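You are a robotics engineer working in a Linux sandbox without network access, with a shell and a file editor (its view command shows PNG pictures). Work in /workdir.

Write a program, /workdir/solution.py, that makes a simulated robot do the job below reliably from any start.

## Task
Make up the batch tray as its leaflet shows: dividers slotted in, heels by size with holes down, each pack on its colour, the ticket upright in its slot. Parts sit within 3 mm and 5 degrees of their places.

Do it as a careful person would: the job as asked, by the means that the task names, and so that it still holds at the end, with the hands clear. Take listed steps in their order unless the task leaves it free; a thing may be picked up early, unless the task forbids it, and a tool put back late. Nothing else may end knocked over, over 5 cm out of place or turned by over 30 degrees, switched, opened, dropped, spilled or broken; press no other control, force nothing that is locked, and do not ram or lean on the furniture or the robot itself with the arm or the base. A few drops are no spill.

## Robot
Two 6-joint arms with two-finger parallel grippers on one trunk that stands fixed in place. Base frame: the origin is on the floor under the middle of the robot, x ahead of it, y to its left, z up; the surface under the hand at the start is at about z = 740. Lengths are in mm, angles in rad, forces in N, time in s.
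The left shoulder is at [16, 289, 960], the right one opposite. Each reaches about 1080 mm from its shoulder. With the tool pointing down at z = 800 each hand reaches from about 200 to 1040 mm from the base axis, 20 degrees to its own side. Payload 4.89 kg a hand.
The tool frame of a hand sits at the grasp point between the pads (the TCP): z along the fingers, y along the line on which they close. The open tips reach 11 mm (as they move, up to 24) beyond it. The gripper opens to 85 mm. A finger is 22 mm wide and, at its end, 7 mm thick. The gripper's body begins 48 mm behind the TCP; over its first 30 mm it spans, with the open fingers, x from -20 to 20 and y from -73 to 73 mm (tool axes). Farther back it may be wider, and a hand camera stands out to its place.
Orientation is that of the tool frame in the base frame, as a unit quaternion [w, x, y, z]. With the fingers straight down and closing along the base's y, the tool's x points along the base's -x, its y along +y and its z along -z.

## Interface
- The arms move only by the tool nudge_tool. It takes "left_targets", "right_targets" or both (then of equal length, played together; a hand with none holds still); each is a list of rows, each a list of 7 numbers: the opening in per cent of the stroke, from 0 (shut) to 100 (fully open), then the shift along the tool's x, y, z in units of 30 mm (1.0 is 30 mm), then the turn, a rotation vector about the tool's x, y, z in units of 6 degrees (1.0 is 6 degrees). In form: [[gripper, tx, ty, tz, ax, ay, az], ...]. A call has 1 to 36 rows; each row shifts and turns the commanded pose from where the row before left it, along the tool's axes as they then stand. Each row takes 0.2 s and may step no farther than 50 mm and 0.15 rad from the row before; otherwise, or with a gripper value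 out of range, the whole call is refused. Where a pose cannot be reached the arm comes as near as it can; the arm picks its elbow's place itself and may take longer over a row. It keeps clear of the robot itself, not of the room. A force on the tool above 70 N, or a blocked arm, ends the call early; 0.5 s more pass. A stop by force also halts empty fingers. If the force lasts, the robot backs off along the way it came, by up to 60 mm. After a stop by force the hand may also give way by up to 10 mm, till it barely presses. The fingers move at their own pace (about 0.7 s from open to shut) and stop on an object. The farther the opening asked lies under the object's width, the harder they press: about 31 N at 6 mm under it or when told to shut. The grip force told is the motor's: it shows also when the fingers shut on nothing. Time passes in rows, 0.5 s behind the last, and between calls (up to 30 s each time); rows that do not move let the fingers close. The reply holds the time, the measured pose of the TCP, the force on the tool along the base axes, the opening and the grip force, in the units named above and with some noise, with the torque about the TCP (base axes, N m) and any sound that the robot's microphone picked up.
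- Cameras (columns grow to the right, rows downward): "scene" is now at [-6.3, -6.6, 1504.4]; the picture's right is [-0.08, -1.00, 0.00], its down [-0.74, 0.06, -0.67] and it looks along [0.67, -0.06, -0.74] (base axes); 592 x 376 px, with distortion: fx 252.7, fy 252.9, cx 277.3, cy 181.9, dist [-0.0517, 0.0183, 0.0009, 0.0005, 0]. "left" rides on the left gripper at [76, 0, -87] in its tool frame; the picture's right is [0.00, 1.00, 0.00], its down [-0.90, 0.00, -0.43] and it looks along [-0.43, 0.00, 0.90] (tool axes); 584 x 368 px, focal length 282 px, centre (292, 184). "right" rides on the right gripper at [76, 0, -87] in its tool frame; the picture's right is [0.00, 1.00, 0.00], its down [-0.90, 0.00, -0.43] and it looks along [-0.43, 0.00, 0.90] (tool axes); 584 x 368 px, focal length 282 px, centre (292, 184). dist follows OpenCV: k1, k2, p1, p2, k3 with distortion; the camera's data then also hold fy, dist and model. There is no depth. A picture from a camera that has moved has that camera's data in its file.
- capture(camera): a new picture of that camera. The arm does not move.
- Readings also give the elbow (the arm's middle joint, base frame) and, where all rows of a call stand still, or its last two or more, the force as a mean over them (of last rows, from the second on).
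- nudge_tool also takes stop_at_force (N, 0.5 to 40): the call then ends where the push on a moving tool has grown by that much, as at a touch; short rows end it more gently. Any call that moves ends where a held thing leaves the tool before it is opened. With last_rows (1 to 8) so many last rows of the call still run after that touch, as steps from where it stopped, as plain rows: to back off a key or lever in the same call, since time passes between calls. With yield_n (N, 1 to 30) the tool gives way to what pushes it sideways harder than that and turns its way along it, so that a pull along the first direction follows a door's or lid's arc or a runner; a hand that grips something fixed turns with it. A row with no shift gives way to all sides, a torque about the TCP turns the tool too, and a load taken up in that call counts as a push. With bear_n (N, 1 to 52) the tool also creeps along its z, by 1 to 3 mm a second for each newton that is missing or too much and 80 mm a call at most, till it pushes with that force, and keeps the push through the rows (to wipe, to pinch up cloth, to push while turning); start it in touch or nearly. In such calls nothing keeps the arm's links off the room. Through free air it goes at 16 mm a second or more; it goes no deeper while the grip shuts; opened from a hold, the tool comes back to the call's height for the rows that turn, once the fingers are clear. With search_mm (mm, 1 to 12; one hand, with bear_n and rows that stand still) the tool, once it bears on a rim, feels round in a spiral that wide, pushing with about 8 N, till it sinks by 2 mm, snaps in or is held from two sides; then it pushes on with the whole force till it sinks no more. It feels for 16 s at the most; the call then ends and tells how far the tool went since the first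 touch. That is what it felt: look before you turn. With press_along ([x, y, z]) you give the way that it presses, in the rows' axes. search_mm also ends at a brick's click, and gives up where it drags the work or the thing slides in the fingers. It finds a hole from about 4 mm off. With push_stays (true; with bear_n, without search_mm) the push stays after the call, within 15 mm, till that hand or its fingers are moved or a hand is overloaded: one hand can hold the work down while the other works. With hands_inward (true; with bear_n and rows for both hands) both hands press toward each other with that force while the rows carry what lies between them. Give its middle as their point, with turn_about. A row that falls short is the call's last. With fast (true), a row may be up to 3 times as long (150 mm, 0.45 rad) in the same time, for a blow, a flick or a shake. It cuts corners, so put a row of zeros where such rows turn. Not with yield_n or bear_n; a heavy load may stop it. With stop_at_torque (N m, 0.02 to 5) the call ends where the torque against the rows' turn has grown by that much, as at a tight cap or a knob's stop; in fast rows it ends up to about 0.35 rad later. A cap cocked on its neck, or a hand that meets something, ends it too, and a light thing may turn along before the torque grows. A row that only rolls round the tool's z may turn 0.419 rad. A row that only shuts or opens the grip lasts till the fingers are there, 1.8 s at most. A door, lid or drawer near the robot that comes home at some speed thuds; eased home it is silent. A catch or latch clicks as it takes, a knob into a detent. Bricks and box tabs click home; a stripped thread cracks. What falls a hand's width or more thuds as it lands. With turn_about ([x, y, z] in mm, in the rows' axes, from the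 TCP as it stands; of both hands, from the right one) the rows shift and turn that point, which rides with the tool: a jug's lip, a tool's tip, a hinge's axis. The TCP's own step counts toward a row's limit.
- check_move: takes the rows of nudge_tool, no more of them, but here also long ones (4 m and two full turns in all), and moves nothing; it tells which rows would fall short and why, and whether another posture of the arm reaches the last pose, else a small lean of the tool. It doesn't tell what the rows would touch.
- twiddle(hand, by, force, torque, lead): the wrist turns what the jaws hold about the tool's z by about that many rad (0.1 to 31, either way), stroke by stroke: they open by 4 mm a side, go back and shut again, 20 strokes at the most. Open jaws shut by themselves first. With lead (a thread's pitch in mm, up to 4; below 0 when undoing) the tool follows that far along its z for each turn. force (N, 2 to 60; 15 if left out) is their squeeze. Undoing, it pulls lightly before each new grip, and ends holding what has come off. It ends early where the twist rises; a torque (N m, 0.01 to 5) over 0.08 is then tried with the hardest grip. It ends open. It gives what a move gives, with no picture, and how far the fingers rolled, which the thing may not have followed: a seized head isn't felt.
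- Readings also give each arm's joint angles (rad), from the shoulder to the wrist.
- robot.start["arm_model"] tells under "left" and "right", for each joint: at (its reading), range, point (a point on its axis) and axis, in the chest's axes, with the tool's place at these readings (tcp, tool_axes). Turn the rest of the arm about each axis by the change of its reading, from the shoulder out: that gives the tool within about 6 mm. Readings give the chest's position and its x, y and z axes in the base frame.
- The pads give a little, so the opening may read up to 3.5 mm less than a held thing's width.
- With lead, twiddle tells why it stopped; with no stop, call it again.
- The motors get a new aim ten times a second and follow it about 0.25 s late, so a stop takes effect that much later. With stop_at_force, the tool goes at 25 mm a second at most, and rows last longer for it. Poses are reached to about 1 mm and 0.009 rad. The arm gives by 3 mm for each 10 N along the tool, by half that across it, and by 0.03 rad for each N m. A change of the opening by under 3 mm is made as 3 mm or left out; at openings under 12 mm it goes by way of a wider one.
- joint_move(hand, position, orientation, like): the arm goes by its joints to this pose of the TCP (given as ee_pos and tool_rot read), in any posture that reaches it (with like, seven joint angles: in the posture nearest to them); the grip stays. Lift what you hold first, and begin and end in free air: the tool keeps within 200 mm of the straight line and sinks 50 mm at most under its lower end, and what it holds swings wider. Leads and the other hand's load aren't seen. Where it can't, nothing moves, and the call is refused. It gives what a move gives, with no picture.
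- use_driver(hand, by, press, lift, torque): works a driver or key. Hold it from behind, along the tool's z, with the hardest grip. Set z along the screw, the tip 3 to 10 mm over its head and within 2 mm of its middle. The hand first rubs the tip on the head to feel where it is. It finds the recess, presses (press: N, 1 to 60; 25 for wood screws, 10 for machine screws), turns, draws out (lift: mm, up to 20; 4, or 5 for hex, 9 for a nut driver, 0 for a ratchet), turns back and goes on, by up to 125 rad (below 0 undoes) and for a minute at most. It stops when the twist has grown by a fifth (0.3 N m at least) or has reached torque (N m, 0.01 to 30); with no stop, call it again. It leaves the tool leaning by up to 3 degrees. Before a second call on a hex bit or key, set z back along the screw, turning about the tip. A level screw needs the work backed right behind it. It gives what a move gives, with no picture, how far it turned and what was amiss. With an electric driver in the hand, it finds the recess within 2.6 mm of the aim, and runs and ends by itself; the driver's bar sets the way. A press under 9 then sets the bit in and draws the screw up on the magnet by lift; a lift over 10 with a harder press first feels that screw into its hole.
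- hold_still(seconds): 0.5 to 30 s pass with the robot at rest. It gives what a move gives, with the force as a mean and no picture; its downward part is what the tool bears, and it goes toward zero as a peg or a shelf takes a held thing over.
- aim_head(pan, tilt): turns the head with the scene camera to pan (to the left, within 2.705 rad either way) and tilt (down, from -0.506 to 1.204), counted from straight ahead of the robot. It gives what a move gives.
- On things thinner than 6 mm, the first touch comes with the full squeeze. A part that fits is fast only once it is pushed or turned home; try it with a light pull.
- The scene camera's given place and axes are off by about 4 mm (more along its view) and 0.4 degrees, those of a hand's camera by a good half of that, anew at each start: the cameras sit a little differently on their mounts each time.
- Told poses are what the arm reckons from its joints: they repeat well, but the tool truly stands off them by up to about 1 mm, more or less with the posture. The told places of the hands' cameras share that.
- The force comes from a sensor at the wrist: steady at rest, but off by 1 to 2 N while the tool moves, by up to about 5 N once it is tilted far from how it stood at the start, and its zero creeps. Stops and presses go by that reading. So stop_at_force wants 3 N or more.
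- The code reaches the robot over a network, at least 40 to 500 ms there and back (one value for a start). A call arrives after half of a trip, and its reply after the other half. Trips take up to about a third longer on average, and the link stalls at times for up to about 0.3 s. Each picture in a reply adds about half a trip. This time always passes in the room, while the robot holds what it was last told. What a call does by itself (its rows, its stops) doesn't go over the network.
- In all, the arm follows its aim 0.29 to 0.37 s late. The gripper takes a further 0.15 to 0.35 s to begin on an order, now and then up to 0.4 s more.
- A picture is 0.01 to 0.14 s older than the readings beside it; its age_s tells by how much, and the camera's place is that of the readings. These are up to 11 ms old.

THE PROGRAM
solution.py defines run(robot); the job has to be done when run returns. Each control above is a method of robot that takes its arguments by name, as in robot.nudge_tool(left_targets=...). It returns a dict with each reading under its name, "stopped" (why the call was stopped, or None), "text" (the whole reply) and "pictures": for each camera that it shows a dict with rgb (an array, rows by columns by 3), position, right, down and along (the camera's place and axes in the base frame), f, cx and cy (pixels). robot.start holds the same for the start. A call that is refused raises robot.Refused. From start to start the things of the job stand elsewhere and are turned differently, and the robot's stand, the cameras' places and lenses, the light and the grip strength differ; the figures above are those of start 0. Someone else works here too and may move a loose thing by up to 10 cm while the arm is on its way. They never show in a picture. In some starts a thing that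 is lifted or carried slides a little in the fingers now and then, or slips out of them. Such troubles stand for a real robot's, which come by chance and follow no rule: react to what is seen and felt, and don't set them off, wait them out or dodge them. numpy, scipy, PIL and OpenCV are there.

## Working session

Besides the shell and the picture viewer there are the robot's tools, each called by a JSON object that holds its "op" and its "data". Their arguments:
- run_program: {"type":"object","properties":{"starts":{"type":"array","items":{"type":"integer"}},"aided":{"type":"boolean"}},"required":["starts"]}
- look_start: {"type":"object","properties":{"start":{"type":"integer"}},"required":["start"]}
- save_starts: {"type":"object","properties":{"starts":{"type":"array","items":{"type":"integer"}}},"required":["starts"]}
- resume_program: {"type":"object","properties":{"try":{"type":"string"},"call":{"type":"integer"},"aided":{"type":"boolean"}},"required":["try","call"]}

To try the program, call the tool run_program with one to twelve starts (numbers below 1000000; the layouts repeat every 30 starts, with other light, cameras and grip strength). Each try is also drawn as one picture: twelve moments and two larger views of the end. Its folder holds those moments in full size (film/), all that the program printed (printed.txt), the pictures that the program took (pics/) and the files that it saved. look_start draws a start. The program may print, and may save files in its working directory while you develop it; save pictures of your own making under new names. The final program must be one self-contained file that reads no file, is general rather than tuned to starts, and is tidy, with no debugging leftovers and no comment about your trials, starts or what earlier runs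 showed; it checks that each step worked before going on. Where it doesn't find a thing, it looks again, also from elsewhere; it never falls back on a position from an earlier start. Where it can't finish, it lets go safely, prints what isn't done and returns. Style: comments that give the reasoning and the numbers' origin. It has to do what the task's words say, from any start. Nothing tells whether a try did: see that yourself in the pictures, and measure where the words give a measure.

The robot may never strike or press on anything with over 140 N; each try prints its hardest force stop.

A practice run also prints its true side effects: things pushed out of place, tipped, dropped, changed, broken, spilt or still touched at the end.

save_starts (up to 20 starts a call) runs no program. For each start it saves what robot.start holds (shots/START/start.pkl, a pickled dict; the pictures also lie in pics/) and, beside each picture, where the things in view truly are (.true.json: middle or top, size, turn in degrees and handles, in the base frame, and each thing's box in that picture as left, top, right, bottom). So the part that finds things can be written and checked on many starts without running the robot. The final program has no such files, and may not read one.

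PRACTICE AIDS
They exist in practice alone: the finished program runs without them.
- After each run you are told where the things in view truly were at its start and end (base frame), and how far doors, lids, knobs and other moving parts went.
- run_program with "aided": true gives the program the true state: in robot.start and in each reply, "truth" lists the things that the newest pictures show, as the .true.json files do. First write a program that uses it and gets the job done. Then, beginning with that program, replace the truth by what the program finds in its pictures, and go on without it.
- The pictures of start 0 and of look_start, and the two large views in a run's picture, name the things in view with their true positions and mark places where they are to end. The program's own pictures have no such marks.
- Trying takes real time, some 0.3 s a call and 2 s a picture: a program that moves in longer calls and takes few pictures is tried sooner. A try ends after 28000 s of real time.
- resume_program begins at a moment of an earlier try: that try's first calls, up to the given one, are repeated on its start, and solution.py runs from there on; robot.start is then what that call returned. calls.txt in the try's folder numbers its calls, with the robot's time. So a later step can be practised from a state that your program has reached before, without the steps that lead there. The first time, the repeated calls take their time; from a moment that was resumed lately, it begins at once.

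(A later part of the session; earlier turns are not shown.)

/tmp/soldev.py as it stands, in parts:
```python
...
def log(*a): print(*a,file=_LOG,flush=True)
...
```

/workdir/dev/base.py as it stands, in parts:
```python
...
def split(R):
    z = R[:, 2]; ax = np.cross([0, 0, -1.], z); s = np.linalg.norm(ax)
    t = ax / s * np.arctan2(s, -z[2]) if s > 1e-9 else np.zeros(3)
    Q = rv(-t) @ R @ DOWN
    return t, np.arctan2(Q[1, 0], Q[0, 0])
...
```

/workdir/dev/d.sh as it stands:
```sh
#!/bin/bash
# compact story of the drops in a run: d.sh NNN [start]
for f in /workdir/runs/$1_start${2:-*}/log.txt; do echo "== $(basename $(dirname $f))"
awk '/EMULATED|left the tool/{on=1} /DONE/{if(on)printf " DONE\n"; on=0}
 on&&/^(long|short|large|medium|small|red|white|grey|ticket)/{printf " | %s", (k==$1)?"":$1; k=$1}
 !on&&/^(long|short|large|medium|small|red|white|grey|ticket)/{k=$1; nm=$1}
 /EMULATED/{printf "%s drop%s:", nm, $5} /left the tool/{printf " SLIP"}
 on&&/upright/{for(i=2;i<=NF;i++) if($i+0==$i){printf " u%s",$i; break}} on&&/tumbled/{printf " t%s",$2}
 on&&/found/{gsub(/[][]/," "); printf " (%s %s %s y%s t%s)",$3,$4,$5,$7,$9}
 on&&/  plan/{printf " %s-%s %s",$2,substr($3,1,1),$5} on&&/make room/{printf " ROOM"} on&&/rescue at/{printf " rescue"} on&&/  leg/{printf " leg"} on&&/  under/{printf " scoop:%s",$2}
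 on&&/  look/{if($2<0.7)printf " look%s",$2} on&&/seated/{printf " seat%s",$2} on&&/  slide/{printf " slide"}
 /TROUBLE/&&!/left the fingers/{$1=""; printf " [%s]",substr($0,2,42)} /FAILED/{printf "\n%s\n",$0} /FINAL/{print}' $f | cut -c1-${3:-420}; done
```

{"op": "run_program", "data": {"starts": [3041,3052,3055,3058,3062,3068], "aided": true}}

```text
start 3041: the program ran to its end; ended at 6999 s after 1395 calls; force stops 0; side effects: none; picture: runs/078_start3041/film.png
truly, at the start (base frame, mm): wooden batch tray middle [644.0, 65.0, 754.0], turned -90.0 degrees; small bare heel middle [518.0, -321.0, 748.0], turned -115.0 degrees; small bare heel middle [807.0, 414.0, 748.0], turned 22.0 degrees; banded pack of grey covers middle [553.0, -193.0, 751.0], turned 38.0 degrees; medium bare heel middle [573.0, 463.0, 749.0], turned 12.0 degrees; medium bare heel middle [524.0, -418.0, 749.0], turned -53.0 degrees; banded pack of white covers middle [870.0, -255.0, 751.0], turned 103.0 degrees; large bare heel middle [807.0, -398.0, 751.0], turned 40.0 degrees; large bare heel middle [666.0, 448.0, 751.0], turned 40.0 degrees; banded pack of red covers middle [713.0, -210.0, 751.0], turned -77.0 degrees; long divider middle [655.0, 350.0, 757.0], turned 0.0 degrees; short divider middle [655.0, 290.0, 757.0], turned 0.0 degrees; long divider middle [655.0, 320.0, 757.0], turned 0.0 degrees; short divider middle [655.0, 260.0, 757.0], turned 0.0 degrees; yellow batch ticket middle [826.0, 112.0, 775.0], turned -74.0 degrees; divider rack middle [655.0, 305.0, 747.0], turned -90.0 degrees
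truly, at the end (base frame, mm): wooden batch tray middle [644.0, 66.0, 754.0], turned -90.0 degrees; small bare heel middle [518.0, -321.0, 748.0], turned -115.0 degrees; small bare heel middle [807.0, 414.0, 748.0], turned 22.0 degrees; banded pack of grey covers middle [553.0, -193.0, 751.0], turned 38.0 degrees; medium bare heel middle [573.0, 463.0, 749.0], turned 12.0 degrees; medium bare heel middle [524.0, -418.0, 749.0], turned -53.0 degrees; banded pack of white covers middle [870.0, -255.0, 751.0], turned 103.0 degrees; large bare heel middle [807.0, -398.0, 751.0], turned 40.0 degrees; large bare heel middle [666.0, 448.0, 751.0], turned 40.0 degrees; banded pack of red covers middle [713.0, -210.0, 751.0], turned -77.0 degrees; long divider middle [598.0, 66.0, 757.0], turned -89.0 degrees; short divider middle [655.0, 273.0, 758.0], turned 0.0 degrees; long divider middle [676.0, 66.0, 757.0], turned -90.0 degrees; short divider middle [654.0, 273.0, 753.0], turned 0.0 degrees; yellow batch ticket middle [826.0, 112.0, 775.0], turned -74.0 degrees; star nut middle [513.0, -650.0, 749.0], turned -90.0 degrees
Trying again, as the part has left the fingers.
Trying again, as there is no way to take the short divider.
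Trying again, as the part has left the fingers.
Trying again, as the short divider is not where it should be.
Trying again, as the short divider is not where it should be.
Trying again, as the fingers did not get hold of the short divider.
Trying again, as the fingers did not get hold of the short divider.
Trying again, as the short divider is not where it should be.
Trying again, as the short divider is not where it should be.
Trying again, as the short divider is not where it should be.
Trying again, as the short divider is not where it should be.
Trying again, as the fingers did not get hold of the short divider.
Trying again, as the short divider is not where it should be.
Trying again, as the short divider is not where it should be.
Trying again, as the short divider is not where it should be.
Trying again, as the short divider is not where it should be.
Trying again, as the short divider is not where it should be.
Trying again, as the short divider is not where it should be.
Trying again, as the fingers did not get hold of the short divider.
Trying again, as the fingers did not get hold of the short divider.
Trying again, as the short divider is not where it should be.
Trying again, as the short divider is not where it should be.
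Trying again, as the short divider is not where it should be.
Trying again, as the short divider is not where it should be.
Trying again, as the fingers did not get hold of the short divider.
Trying again, as the fingers did not get hold of the short divider.
Stopped, as the short divider would not go into its place. Not done: short divider, short divider.

start 3052: the program ran to its end; ended at 291 s after 124 calls; force stops 0; side effects: none; picture: runs/078_start3052/film.png
truly, at the start (base frame, mm): wooden batch tray middle [792.0, 47.0, 754.0], turned -88.0 degrees; small bare heel middle [699.0, -421.0, 748.0], turned 103.0 degrees; small bare heel middle [1066.0, 359.0, 748.0], turned 143.0 degrees; banded pack of grey covers middle [687.0, -223.0, 751.0], turned -66.0 degrees; medium bare heel middle [669.0, 476.0, 749.0], turned -168.0 degrees; medium bare heel middle [768.0, -403.0, 749.0], turned 93.0 degrees; banded pack of white covers middle [953.0, -184.0, 751.0], turned -12.0 degrees; large bare heel middle [978.0, -306.0, 751.0], turned -128.0 degrees; large bare heel middle [875.0, 434.0, 751.0], turned 52.0 degrees; banded pack of red covers middle [810.0, -226.0, 751.0], turned -101.0 degrees; long divider middle [799.0, 345.0, 757.0], turned 1.0 degrees; short divider middle [800.0, 285.0, 757.0], turned 1.0 degrees; long divider middle [799.0, 315.0, 757.0], turned 1.0 degrees; short divider middle [801.0, 255.0, 757.0], turned 1.0 degrees; yellow batch ticket middle [995.0, 68.0, 775.0], turned -100.0 degrees; divider rack middle [800.0, 300.0, 747.0], turned -89.0 degrees
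truly, at the end (base frame, mm): wooden batch tray middle [792.0, 48.0, 754.0], turned -88.0 degrees; small bare heel middle [699.0, -421.0, 748.0], turned 103.0 degrees; small bare heel middle [1066.0, 359.0, 748.0], turned 143.0 degrees; banded pack of grey covers middle [687.0, -223.0, 751.0], turned -66.0 degrees; medium bare heel middle [669.0, 476.0, 749.0], turned -168.0 degrees; medium bare heel middle [768.0, -403.0, 749.0], turned 93.0 degrees; banded pack of white covers middle [953.0, -184.0, 751.0], turned -12.0 degrees; large bare heel middle [978.0, -306.0, 751.0], turned -128.0 degrees; large bare heel middle [875.0, 434.0, 751.0], turned 52.0 degrees; banded pack of red covers middle [810.0, -226.0, 751.0], turned -101.0 degrees; long divider middle [746.0, 46.0, 757.0], turned -88.0 degrees; short divider middle [785.0, 44.0, 757.0], turned 2.0 degrees; long divider middle [824.0, 49.0, 757.0], turned -88.0 degrees; short divider middle [782.0, 126.0, 757.0], turned 2.0 degrees; yellow batch ticket middle [995.0, 68.0, 775.0], turned -100.0 degrees; star nut middle [663.0, -650.0, 749.0], turned -90.0 degrees
Trying again, as the part has left the fingers.
Trying again, as the part has left the fingers.
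The tray is made up, and every part was seen in its place.

start 3055: the program ran to its end; ended at 400 s after 135 calls; force stops 0; side effects: none; picture: runs/078_start3055/film.png
truly, at the start (base frame, mm): wooden batch tray middle [737.0, -94.0, 754.0], turned -85.0 degrees; small bare heel middle [612.0, -527.0, 748.0], turned 122.0 degrees; small bare heel middle [984.0, 236.0, 748.0], turned -15.0 degrees; banded pack of grey covers middle [634.0, -359.0, 751.0], turned -103.0 degrees; medium bare heel middle [633.0, 286.0, 749.0], turned 100.0 degrees; medium bare heel middle [735.0, -529.0, 749.0], turned -49.0 degrees; banded pack of white covers middle [899.0, -384.0, 751.0], turned -169.0 degrees; large bare heel middle [836.0, -552.0, 751.0], turned 43.0 degrees; large bare heel middle [756.0, 315.0, 751.0], turned -80.0 degrees; banded pack of red covers middle [752.0, -401.0, 751.0], turned -109.0 degrees; long divider middle [775.0, 204.0, 757.0], turned 1.0 degrees; short divider middle [776.0, 144.0, 757.0], turned 1.0 degrees; long divider middle [775.0, 174.0, 757.0], turned 1.0 degrees; short divider middle [776.0, 114.0, 757.0], turned 1.0 degrees; yellow batch ticket middle [921.0, -83.0, 775.0], turned -96.0 degrees; divider rack middle [776.0, 159.0, 747.0], turned -89.0 degrees
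truly, at the end (base frame, mm): wooden batch tray middle [736.0, -93.0, 754.0], turned -85.0 degrees; small bare heel middle [612.0, -527.0, 748.0], turned 122.0 degrees; small bare heel middle [984.0, 236.0, 748.0], turned -15.0 degrees; banded pack of grey covers middle [634.0, -359.0, 751.0], turned -103.0 degrees; medium bare heel middle [633.0, 286.0, 749.0], turned 100.0 degrees; medium bare heel middle [735.0, -529.0, 749.0], turned -49.0 degrees; banded pack of white covers middle [899.0, -384.0, 751.0], turned -169.0 degrees; large bare heel middle [836.0, -552.0, 751.0], turned 43.0 degrees; large bare heel middle [756.0, 315.0, 751.0], turned -80.0 degrees; banded pack of red covers middle [752.0, -401.0, 751.0], turned -109.0 degrees; long divider middle [690.0, -97.0, 757.0], turned -85.0 degrees; short divider middle [729.0, -98.0, 757.0], turned -175.0 degrees; long divider middle [768.0, -91.0, 757.0], turned -85.0 degrees; short divider middle [723.0, -16.0, 757.0], turned 5.0 degrees; yellow batch ticket middle [921.0, -83.0, 775.0], turned -96.0 degrees
Trying again, as the part has left the fingers.
Trying again, as the part has left the fingers.
The tray is made up, and every part was seen in its place.

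start 3058: the program ran to its end; ended at 1533 s after 306 calls; force stops 0; side effects: none; picture: runs/078_start3058/film.png
truly, at the start (base frame, mm): wooden batch tray middle [726.0, -103.0, 754.0], turned -92.0 degrees; small bare heel middle [612.0, -478.0, 748.0], turned -90.0 degrees; small bare heel middle [972.0, 285.0, 748.0], turned 9.0 degrees; banded pack of grey covers middle [617.0, -359.0, 751.0], turned -92.0 degrees; medium bare heel middle [702.0, 260.0, 749.0], turned -8.0 degrees; medium bare heel middle [725.0, -548.0, 749.0], turned -17.0 degrees; banded pack of white covers middle [1014.0, -340.0, 751.0], turned 135.0 degrees; large bare heel middle [834.0, -521.0, 751.0], turned -89.0 degrees; large bare heel middle [694.0, 342.0, 751.0], turned -20.0 degrees; banded pack of red covers middle [805.0, -385.0, 751.0], turned -40.0 degrees; long divider middle [796.0, 192.0, 757.0], turned 3.0 degrees; short divider middle [799.0, 133.0, 757.0], turned 3.0 degrees; long divider middle [798.0, 162.0, 757.0], turned 3.0 degrees; short divider middle [801.0, 103.0, 757.0], turned 3.0 degrees; yellow batch ticket middle [920.0, 37.0, 775.0], turned -106.0 degrees; feed plate middle [710.0, -660.0, 761.0], turned 0.0 degrees
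truly, at the end (base frame, mm): wooden batch tray middle [724.0, -139.0, 754.0], turned -92.0 degrees; small bare heel middle [612.0, -478.0, 748.0], turned -90.0 degrees; small bare heel middle [972.0, 285.0, 748.0], turned 9.0 degrees; banded pack of grey covers middle [617.0, -367.0, 751.0], turned -91.0 degrees; medium bare heel middle [702.0, 260.0, 749.0], turned -8.0 degrees; medium bare heel middle [725.0, -548.0, 749.0], turned -17.0 degrees; banded pack of white covers middle [1014.0, -340.0, 751.0], turned 135.0 degrees; large bare heel middle [834.0, -521.0, 751.0], turned -89.0 degrees; large bare heel middle [694.0, 342.0, 751.0], turned -20.0 degrees; banded pack of red covers middle [805.0, -385.0, 751.0], turned -40.0 degrees; long divider middle [679.0, -138.0, 757.0], turned -92.0 degrees; short divider middle [717.0, -144.0, 757.0], turned 178.0 degrees; long divider middle [756.0, -141.0, 757.0], turned -92.0 degrees; short divider middle [769.0, 76.0, 745.0], turned -2.0 degrees; yellow batch ticket middle [920.0, 37.0, 775.0], turned -106.0 degrees
Trying again, as the part has left the fingers.
Trying again, as there is no way to take the short divider.
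Trying again, as the part has left the fingers.
Trying again, as there is no room for the fingers at the short divider.
Trying again, as there is no way to take the short divider.
Trying again, as there is no way to take the short divider.
Trying again, as there is no way to take the short divider.
Trying again, as there is no way to take the short divider.
Trying again, as there is no way to take the short divider.
Trying again, as there is no way to take the short divider.
Trying again, as there is no way to take the short divider.
Trying again, as there is no way to take the short divider.
Trying again, as there is no way to take the short divider.
Trying again, as there is no way to take the short divider.
Trying again, as there is no way to take the short divider.
Trying again, as there is no way to take the short divider.
Trying again, as there is no way to take the short divider.
Trying again, as there is no way to take the short divider.
Trying again, as there is no way to take the short divider.
Trying again, as there is no way to take the short divider.
Trying again, as there is no way to take the short divider.
Trying again, as there is no way to take the short divider.
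Trying again, as there is no way to take the short divider.
Trying again, as there is no way to take the short divider.
Stopped, as the short divider would not go into its place. Not done: short divider, short divider.

start 3062: the program ran to its end; ended at 321 s after 127 calls; force stops 0; side effects: none; picture: runs/078_start3062/film.png
truly, at the start (base frame, mm): wooden batch tray middle [580.0, -2.0, 754.0], turned -94.0 degrees; small bare heel middle [637.0, -486.0, 748.0], turned 179.0 degrees; small bare heel middle [783.0, 368.0, 748.0], turned 154.0 degrees; banded pack of grey covers middle [508.0, -286.0, 751.0], turned -63.0 degrees; medium bare heel middle [454.0, 351.0, 749.0], turned 101.0 degrees; medium bare heel middle [628.0, -416.0, 749.0], turned -2.0 degrees; banded pack of white covers middle [785.0, -286.0, 751.0], turned -70.0 degrees; large bare heel middle [743.0, -417.0, 751.0], turned 40.0 degrees; large bare heel middle [549.0, 380.0, 751.0], turned -78.0 degrees; banded pack of red covers middle [625.0, -297.0, 751.0], turned -84.0 degrees; long divider middle [618.0, 299.0, 757.0], turned -2.0 degrees; short divider middle [617.0, 239.0, 757.0], turned -2.0 degrees; long divider middle [617.0, 269.0, 757.0], turned -2.0 degrees; short divider middle [616.0, 209.0, 757.0], turned -2.0 degrees; yellow batch ticket middle [766.0, 61.0, 775.0], turned -77.0 degrees; feed plate middle [560.0, -560.0, 761.0], turned 0.0 degrees
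truly, at the end (base frame, mm): wooden batch tray middle [579.0, -1.0, 754.0], turned -94.0 degrees; small bare heel middle [637.0, -486.0, 748.0], turned 179.0 degrees; small bare heel middle [783.0, 368.0, 748.0], turned 154.0 degrees; banded pack of grey covers middle [508.0, -286.0, 751.0], turned -63.0 degrees; medium bare heel middle [454.0, 351.0, 749.0], turned 101.0 degrees; medium bare heel middle [628.0, -416.0, 749.0], turned -2.0 degrees; banded pack of white covers middle [785.0, -286.0, 751.0], turned -70.0 degrees; large bare heel middle [743.0, -417.0, 751.0], turned 40.0 degrees; large bare heel middle [549.0, 380.0, 751.0], turned -78.0 degrees; banded pack of red covers middle [625.0, -297.0, 751.0], turned -84.0 degrees; long divider middle [533.0, 2.0, 757.0], turned -94.0 degrees; short divider middle [572.0, -4.0, 757.0], turned -4.0 degrees; long divider middle [611.0, -3.0, 757.0], turned -94.0 degrees; short divider middle [578.0, 78.0, 757.0], turned 176.0 degrees; yellow batch ticket middle [766.0, 61.0, 775.0], turned -77.0 degrees; address label middle [653.0, 535.0, 815.0], turned -90.0 degrees
Trying again, as the part has left the fingers.
Trying again, as the part has left the fingers.
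The tray is made up, and every part was seen in its place.

start 3068: the program ran to its end; ended at 380 s after 171 calls; force stops 0; side effects: none; picture: runs/078_start3068/film.png
truly, at the start (base frame, mm): wooden batch tray middle [743.0, 56.0, 754.0], turned -87.0 degrees; small bare heel middle [620.0, -400.0, 748.0], turned -51.0 degrees; small bare heel middle [1016.0, 476.0, 748.0], turned -95.0 degrees; banded pack of grey covers middle [630.0, -228.0, 751.0], turned 9.0 degrees; medium bare heel middle [619.0, 509.0, 749.0], turned -33.0 degrees; medium bare heel middle [725.0, -365.0, 749.0], turned -80.0 degrees; banded pack of white covers middle [877.0, -210.0, 751.0], turned -32.0 degrees; large bare heel middle [822.0, -375.0, 751.0], turned 76.0 degrees; large bare heel middle [781.0, 434.0, 751.0], turned -84.0 degrees; banded pack of red covers middle [750.0, -232.0, 751.0], turned -86.0 degrees; long divider middle [749.0, 352.0, 757.0], turned 1.0 degrees; short divider middle [750.0, 292.0, 757.0], turned 1.0 degrees; long divider middle [749.0, 322.0, 757.0], turned 1.0 degrees; short divider middle [751.0, 262.0, 757.0], turned 1.0 degrees; yellow batch ticket middle [928.0, 36.0, 775.0], turned -96.0 degrees; divider rack middle [750.0, 307.0, 747.0], turned -89.0 degrees
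truly, at the end (base frame, mm): wooden batch tray middle [743.0, 40.0, 754.0], turned -86.0 degrees; small bare heel middle [620.0, -400.0, 748.0], turned -51.0 degrees; small bare heel middle [1016.0, 476.0, 748.0], turned -95.0 degrees; banded pack of grey covers middle [630.0, -228.0, 751.0], turned 9.0 degrees; medium bare heel middle [619.0, 509.0, 749.0], turned -33.0 degrees; medium bare heel middle [725.0, -365.0, 749.0], turned -80.0 degrees; banded pack of white covers middle [877.0, -210.0, 751.0], turned -32.0 degrees; large bare heel middle [822.0, -375.0, 751.0], turned 76.0 degrees; large bare heel middle [781.0, 434.0, 751.0], turned -84.0 degrees; banded pack of red covers middle [750.0, -232.0, 751.0], turned -86.0 degrees; long divider middle [697.0, 37.0, 757.0], turned -86.0 degrees; short divider middle [737.0, 35.0, 757.0], turned -176.0 degrees; long divider middle [775.0, 42.0, 757.0], turned -86.0 degrees; short divider middle [732.0, 118.0, 757.0], turned 3.0 degrees; yellow batch ticket middle [928.0, 36.0, 775.0], turned -96.0 degrees; star nut middle [613.0, -650.0, 749.0], turned -90.0 degrees
The long divider did not go in.
Trying again, as the part has left the fingers.
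Trying again, as the part has left the fingers.
The tray is made up, and every part was seen in its place.
```

```bash
cd /workdir && cp dev/solution_075.py solution.py; dev/d.sh 078 '*' 700; echo; grep -E "^short divider t|EMULATED|tray pull" runs/078_start3041/log.txt | head -9 | cut -c1-110; echo; grep -E "^short divider t|EMULATED|tray pull" runs/078_start3058/log.txt | head -14 | cut -c1-110
```

```text
== 078_start3041
short drop1: u0.44 t0.9 (1. 0.2 0.1 y0.1 t121) |  [there is no way to take the short divider] |  Plan-l 3.8short drop1: u0.3 t0.66 u0.39 t0.0 u0.46 t0.34 u0.39 t0.8 u0.41 t0.47 u0.37 t0.48 u0.27 t0.68 (-196.2 64.7 34. y87.1 t58) |  Plan-l 4.4 look0.23 [the short divider is not where it should b] u0.28 t0.56 u0.35 t0.0 u0.34 t0.5 u0.42 t0.83 u0.0 t0.48 u0.34 t0.49 u0.52 t0.64 |  Plan-r 4.8 look0.27 [the short divider is not where it should b] u0.25 t0.71 (178.9 -65.8 -52.8 y-91.9 t58) |  Plan-l 11.4 [the fingers did not get hold of the short ] u0.43 t0.7 (209.7 -57.4 28.2 y-89.2 t58) |  Plan-l 4.8 [the fingers did not get hold of the short ] u0.18 t0.44 u0.34 t0.0 u0.48 t0.45 u0.26 t0.8 u0.0 
FAILED the short divider would not go into its place Traceback (most recent call last):
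== 078_start3052
short drop1: u0.99 (-0.1 0.1 0. y0.3 t0) |  Plan-l 20.6 seat-0.7 DONE
short drop2: u0.98 (0.1 1.1 0. y-0.3 t0) |  Plan-l 36.5 seat-0.5 DONE
FINAL [] [0.4 0.3 0.4 0.1]
== 078_start3055
short drop2: u0.21 t0.95 (-0.7 0.6 -0.9 y0.4 t90) |  Relay-l 16.0 seat-0.9 DONE
short drop2: u0.53 t0.98 (0.5 -0.2 0.3 y-179.9 t3) |  Plan-l 6.2 seat2.2 DONE
FINAL [] [0.  0.2 0.1 0. ]
== 078_start3058
short drop2: u0.22 t0.63 u0.4 t0.61 u0.49 t0.69 (-0. -2.6 0.3 y179.5 t109) |  u0.49 t0.89 (0.6 -2.3 -0.2 y-0.5 t109) |  u0.46 t0.88 (0.5 -2.9 -0.2 y-0.5 t109) |  [there is no way to take the short divider] |  Plan-l 5.2short drop1: u0.57 t0.86 (-1.1 1.6 -0.9 y-179.7 t110) |  Relay-l 23.1 [there is no room for the fingers at the sh] |  Relay-l 33.8 seat0.5 DONE
 [there is no way to take the short divider] [there is no way to take the short divider] [there is no way to take the short divider] [there is no way to take the short divider] [there is no way to take the short divider] [there is no way to take the short divider] [there is no way to take the short divider] [there is no way to take the short divider] [there is no way to take the short divider] [there is no way to take the short divider] [there is no way to take the short divider] [there is no way to take the short divider] [there is no way to take the short divider] [there is no way to take the short divider] [there is no way to take the short divider] [there is no way to take the short divi
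FAILED the short divider would not go into its place Traceback (most recent call last):
== 078_start3062
short drop2: u0.23 t0.91 (0.4 -0.2 0.4 y-179.5 t0) |  Plan-l 4.9 seat-0.7 DONE
short drop2: u0.98 (0.1 -0.3 0. y0.4 t0) |  Plan-l 3.8 seat-0.6 DONE
FINAL [] [0.3 0.3 0.4 0.4]
== 078_start3068
short drop1: u0.98 (-0.2 -0.4 0. y-179.6 t0) |  u0.99 (0.1 0.3 0. y0.4 t0) |  Plan-l 4.3 seat-0.6 DONE
short drop2: u0.99 (0.2 0. 0. y-179.9 t0) |  Plan-l 5.7 seat-0.3 DONE
FINAL [] [0.4 0.4 0.2 0.3]

short divider t=148.6 at [654.33 259.94 746.     0.     0.    -0.05] off [ 19.77 114.79   0.     0.     0.    
  EMULATED DROP at row 1
short divider t=176.2 at [ 653.03  263.53  758.79 -120.49    0.14   -0.05] off [  18.5   118.38   12.79 -120.4
short divider t=176.2 at [654.35 289.94 746.     0.     0.    -0.05] off [ 20.05 226.79   0.     0.     0.    
  EMULATED DROP at row 1
short divider t=503.0 at [600.67  69.22 773.41 -13.01 -14.05 -86.36] off [-35.56   6.54  27.41 -13.08 -14.01 -
short divider t=820.2 at [600.3   61.2  766.43  11.58 -12.79  87.59] off [-35.99  -1.47  20.43  11.51 -12.83  
short divider t=867.7 at [595.22  87.25 759.3    9.99 -10.01  91.47] off [-40.84  24.62  13.3    9.93 -10.05  
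short divider t=924.1 at [594.87  60.53 765.73 -10.28   9.74  88.84] off [-41.58  -1.36  19.73 -10.23   9.77  

short divider t=155.0 at [800.38 101.64 746.     0.     0.     3.15] off [ 73.01 129.4    0.     0.     0.    
  EMULATED DROP at row 2
short divider t=283.3 at [768.51  64.87 741.63   1.96  89.32 153.82] off [  42.75   91.3    -4.37   -0.03  -90
  tray pull right 3.933586052892574
short divider t=361.6 at [768.74  84.16 752.42 120.02  -2.48  -1.71] off [ 42.63 129.04   6.42 120.04  -0.12  
  tray pull right 3.8732375777243906
short divider t=439.9 at [768.84  83.9  752.97 120.27  -2.45  -1.75] off [ 42.68 147.41   6.97 120.28  -0.03  
short divider t=439.9 at [798.73 131.59 746.     0.     0.     3.15] off [ 70.62 278.28   0.     0.     0.    
  EMULATED DROP at row 1
short divider t=498.0 at [790.64 107.9  763.12 -10.88 149.7  -89.94] off [ 63.49 254.28  17.12 -13.81 148.51 -
short divider t=531.9 at [791.19 109.16 761.11 -10.3  148.85 -90.97] off [ 63.99 255.56  15.11 -13.22 147.67 -
short divider t=623.0 at [ 768.74   83.84  752.99   -3.07 -154.76   89.22] off [  42.45  146.53    6.99    0.0
short divider t=666.9 at [768.83  83.98 752.63 119.85  -2.39  -1.65] off [ 42.54 146.67   6.63 119.87   0.05  
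short divider t=710.7 at [ 768.65   83.83  752.86   -3.04 -154.77   89.1 ] off [  42.36  146.51    6.86    0.1
```

```bash
cd /workdir && sed -n 60,200p src/2_shapes.py | grep -vE '^\s*$' | cut -c1-150; ls runs/078_start3058/s*.pkl | tr '\n' ' ' | sed 's#runs/078_start3058/##g'; ls runs/078_start3058/pics/*.png | tail -3; ls runs/078_start3041/s*.pkl | head -12 | tr '\n' ' '
```

```text
def heel_outline(size):
    """Anticlockwise: a flat front, nearly straight flanks and half an ellipse for the back."""
    length, width, _ = HEEL_SIZE[size]
    arc = np.linspace(-np.pi / 2, np.pi / 2, 25)
    back = np.c_[length * (HEEL_WIDEST + (0.5 - HEEL_WIDEST) * np.cos(arc)), width / 2 * np.sin(arc)]
    return np.r_[[(-length / 2, -0.465 * width)], back, [(-length / 2, 0.465 * width)]]
def pack_outline(colour):
    half = np.array(PACK_HALF[colour], float)
    return np.r_[half, half[-2:0:-1] * (-1, 1)]
def grown(outline, margin):
    side = np.roll(outline, -1, 0) - outline
    after = side[:, ::-1] * (1, -1) / np.linalg.norm(side, axis=1)[:, None]
    before = np.roll(after, 1, 0)
    return outline + margin * (before + after) / (1 + np.sum(before * after, 1))[:, None]
def rectangle(half_x, half_y):
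    return np.array([(-half_x, -half_y), (half_x, -half_y), (half_x, half_y), (-half_x, half_y)])
def at_height(outline, z):
    outline = np.asarray(outline, float)
    return np.c_[outline, np.broadcast_to(z, len(outline))]
def along(path, spacing):
    """Points at about that spacing along a path, and its direction at each."""
    steps = np.diff(path, axis=0)
    lengths = np.linalg.norm(steps, axis=1)
    starts = np.r_[0, np.cumsum(lengths)]
    count = max(1, round(starts[-1] / spacing))
    stations = (np.arange(count) + 0.5) * starts[-1] / count
    piece = np.searchsorted(starts, stations) - 1
    tangents = steps[piece] / lengths[piece, None]
    return path[piece] + tangents * (stations - starts[piece])[:, None], tangents
class Model:
    """Points along a thing's edges, and boxes of its own that can hide them, in its frame."""
    def __init__(self, through=(0, 0, 0), solid=None):
        self.through = np.array(through, float)     # from a plate's face to its back
        self.planes = None if solid is None else ConvexHull(solid).equations
        self.points, self.tangents = np.zeros((0, 3)), np.zeros((0, 3))
        self.kinds = np.zeros(0, int)
        self.boxes, self.relief = [], None
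    def trace(self, path, kind, spacing=2.0, closed=True):
        path = np.array(path, float)
        points, tangents = along(np.r_[path, path[:1]] if closed else path, spacing)
        self.points, self.tangents = np.r_[self.points, points], np.r_[self.tangents, tangents]
        self.kinds = np.r_[self.kinds, np.full(len(points), kind)]
        return self
    def join(self, other, pose):
        self.points = np.r_[self.points, apply(pose, other.points)]
        self.tangents = np.r_[self.tangents, other.tangents @ pose[:3, :3].T]
        self.kinds = np.r_[self.kinds, other.kinds]
        return self
    def block(self, points, margin):
        """Hide what lies behind the box round these points. Edges on its top stay in view."""
        self.boxes.append((points.min(0) - (margin, margin, -0.05), points.max(0) + (margin, margin, -0.05)))
        return self
    def among(self, relief):
        """The same model, but hidden where the things in that relief stand in front of it."""
        model = copy.copy(self)
        model.relief = relief
        return model
    def contour(self, pose, eye):
        """The points in the base frame.
        A plate's narrow side is as bright as its face once it is turned up by 15 degrees; its far edge then shows.
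        """
        points, through = apply(pose, self.points), pose[:3, :3] @ self.through
        outward = np.cross(through, self.tangents @ pose[:3, :3].T)
        bright = (outward[:, 2] > np.sin(15 * DEG) * np.linalg.norm(through)) & (np.sum(outward * (eye - points), 1) > 0)
        return points + bright[:, None] * through
    def facing(self, pose, eye):
        """On a solid, an edge shows where a face beside it is turned to the eye by 6 degrees or more."""
        if self.planes is None:
            return np.ones(len(self.points), bool)
        ray = apply(inverse(pose), eye) - self.points
        nearer = self.points + ray / np.linalg.norm(ray, axis=1)[:, None]
        return (nearer @ self.planes[:, :3].T + self.planes[:, 3]).max(1) > np.sin(6 * DEG)
    def in_sight(self, pose, eye):
        clear = self.facing(pose, eye)
        if self.relief:
            points = apply(pose, self.points)
            rays = points + (eye - points) / (eye - points)[:, 2:] * np.arange(1.0, RIM, 2)[:, None, None]
            clear &= self.relief.depths(rays).max(0) < 2
        ray = apply(inverse(pose), eye) - self.points + 1e-9
        for low, high in self.boxes:
            a, b = (low - self.points) / ray, (high - self.points) / ray
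            enter, leave = np.minimum(a, b).max(1), np.maximum(a, b).min(1)
            # A box behind the point does not hide it, but the point is then no part of an outline.
            clear &= (enter > leave) | ((leave < 0) & (self.kinds != OUTLINE))
        return clear
class Kind:
    """A kind of part: its footprint, its height and the edges that show when it is the right way up."""
    def __init__(self, name, family, outline, height, model, rest=0.0):
        self.name, self.family, self.outline, self.height, self.upright = name, family, outline, height, model
        self.rest = rest        # height of its underside over the bench before it is taken
        self.faces = {}         # of a plate, the edges that show when its side +y or -y is up
        self.all_round = None   # of a heel, the edges on all its sides, for when it has turned over
        self.half_length = outline[:, 0].max()
        ring = along(np.r_[outline, outline[:1]], 6.0)[0]
        self.body = np.concatenate([at_height(ring, z) for z in np.linspace(0, height, 4)])
        self.middle = frame((0, 0, height / 2))
    def model(self, pose):
        if self.all_round and pose[2, 2] < np.cos(58 * DEG):
            return self.all_round
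        # From 25 degrees on, a plate's face shows more of itself than its thin top.
        return self.faces[np.sign(pose[2, 1])] if self.faces and abs(pose[2, 1]) > 0.42 else self.upright
    def straightened(self, pose):
        """Upright, with its top where it was."""
        return flat(*apply(pose, (0, 0, self.height))[:2], pose[2, 3], yaw_of(pose))
    def __str__(self):
        return f"{self.name} {self.family}".strip()
def face_models(thickness, strokes):
    """Both faces of a plate from (path, kind, spacing); paths are in x and z, anticlockwise as seen from -y."""
    faces = {side: Model(through=(0, -side * thickness, 0)) for side in (1, -1)}
    for (side, face), (path, kind, spacing) in itertools.product(faces.items(), strokes):
s023.pkl s029.pkl s046.pkl s063.pkl s070.pkl s094.pkl s108.pkl s115.pkl s129.pkl s136.pkl s143.pkl s149.pkl s151.pkl s178.pkl s185.pkl s191.pkl s197.pkl s203.pkl s209.pkl s215.pkl s221.pkl s227.pkl s233.pkl s239.pkl s245.pkl s251.pkl s257.pkl s263.pkl s269.pkl s275.pkl s281.pkl s287.pkl s293.pkl s299.pkl runs/078_start3058/pics/348_left.png
runs/078_start3058/pics/350_left.png
runs/078_start3058/pics/352_left.png
runs/078_start3041/s025.pkl runs/078_start3041/s042.pkl runs/078_start3041/s059.pkl runs/078_start3041/s066.pkl runs/078_start3041/s072.pkl runs/078_start3041/s079.pkl runs/078_start3041/s1015.pkl runs/078_start3041/s1023.pkl runs/078_start3041/s1072.pkl runs/078_start3041/s1075.pkl runs/078_start3041/s1133.pkl runs/078_start3041/s1135.pkl 
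```

```bash
cd /workdir && python3 - <<'E'
import cv2,numpy as np,glob
a=[cv2.imread(f'runs/078_start3058/pics/{n}_left.png') for n in (348,350,352)]
L=sorted(glob.glob('runs/078_start3041/pics/*_left.png'),key=lambda f:int(f.split('/')[-1].split('_')[0]))
print([f.split('/')[-1] for f in L[:26]])
import re
print([l for l in open('runs/078_start3041/log.txt') if 'picture' in l or 'EMUL' in l][16:30])
cv2.imwrite('/tmp/a.png',cv2.resize(np.hstack([i[20:300,130:460] for i in a]),None,fx=1.5,fy=1.5,interpolation=cv2.INTER_CUBIC))
E
```

```text
['000_left.png', '005_left.png', '009_left.png', '012_left.png', '026_left.png', '029_left.png', '031_left.png', '034_left.png', '042_left.png', '054_left.png', '057_left.png', '065_left.png', '076_left.png', '078_left.png', '087_left.png', '090_left.png', '092_left.png', '095_left.png', '103_left.png', '105_left.png', '107_left.png', '111_left.png', '114_left.png', '117_left.png', '130_left.png', '133_left.png']
['  #50 picture left\n', '  #59 picture left\n', '  #61 picture left\n', '  EMULATED DROP at row 1\n', '  #68 picture left\n', '  #70 picture left\n', '  #72 picture left\n', '  #74 picture left\n', '  EMULATED DROP at row 1\n', '  #81 picture left\n', '  #83 picture left\n', '  #85 picture left\n', '  #88 picture left\n', '  #89 picture right\n']
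```

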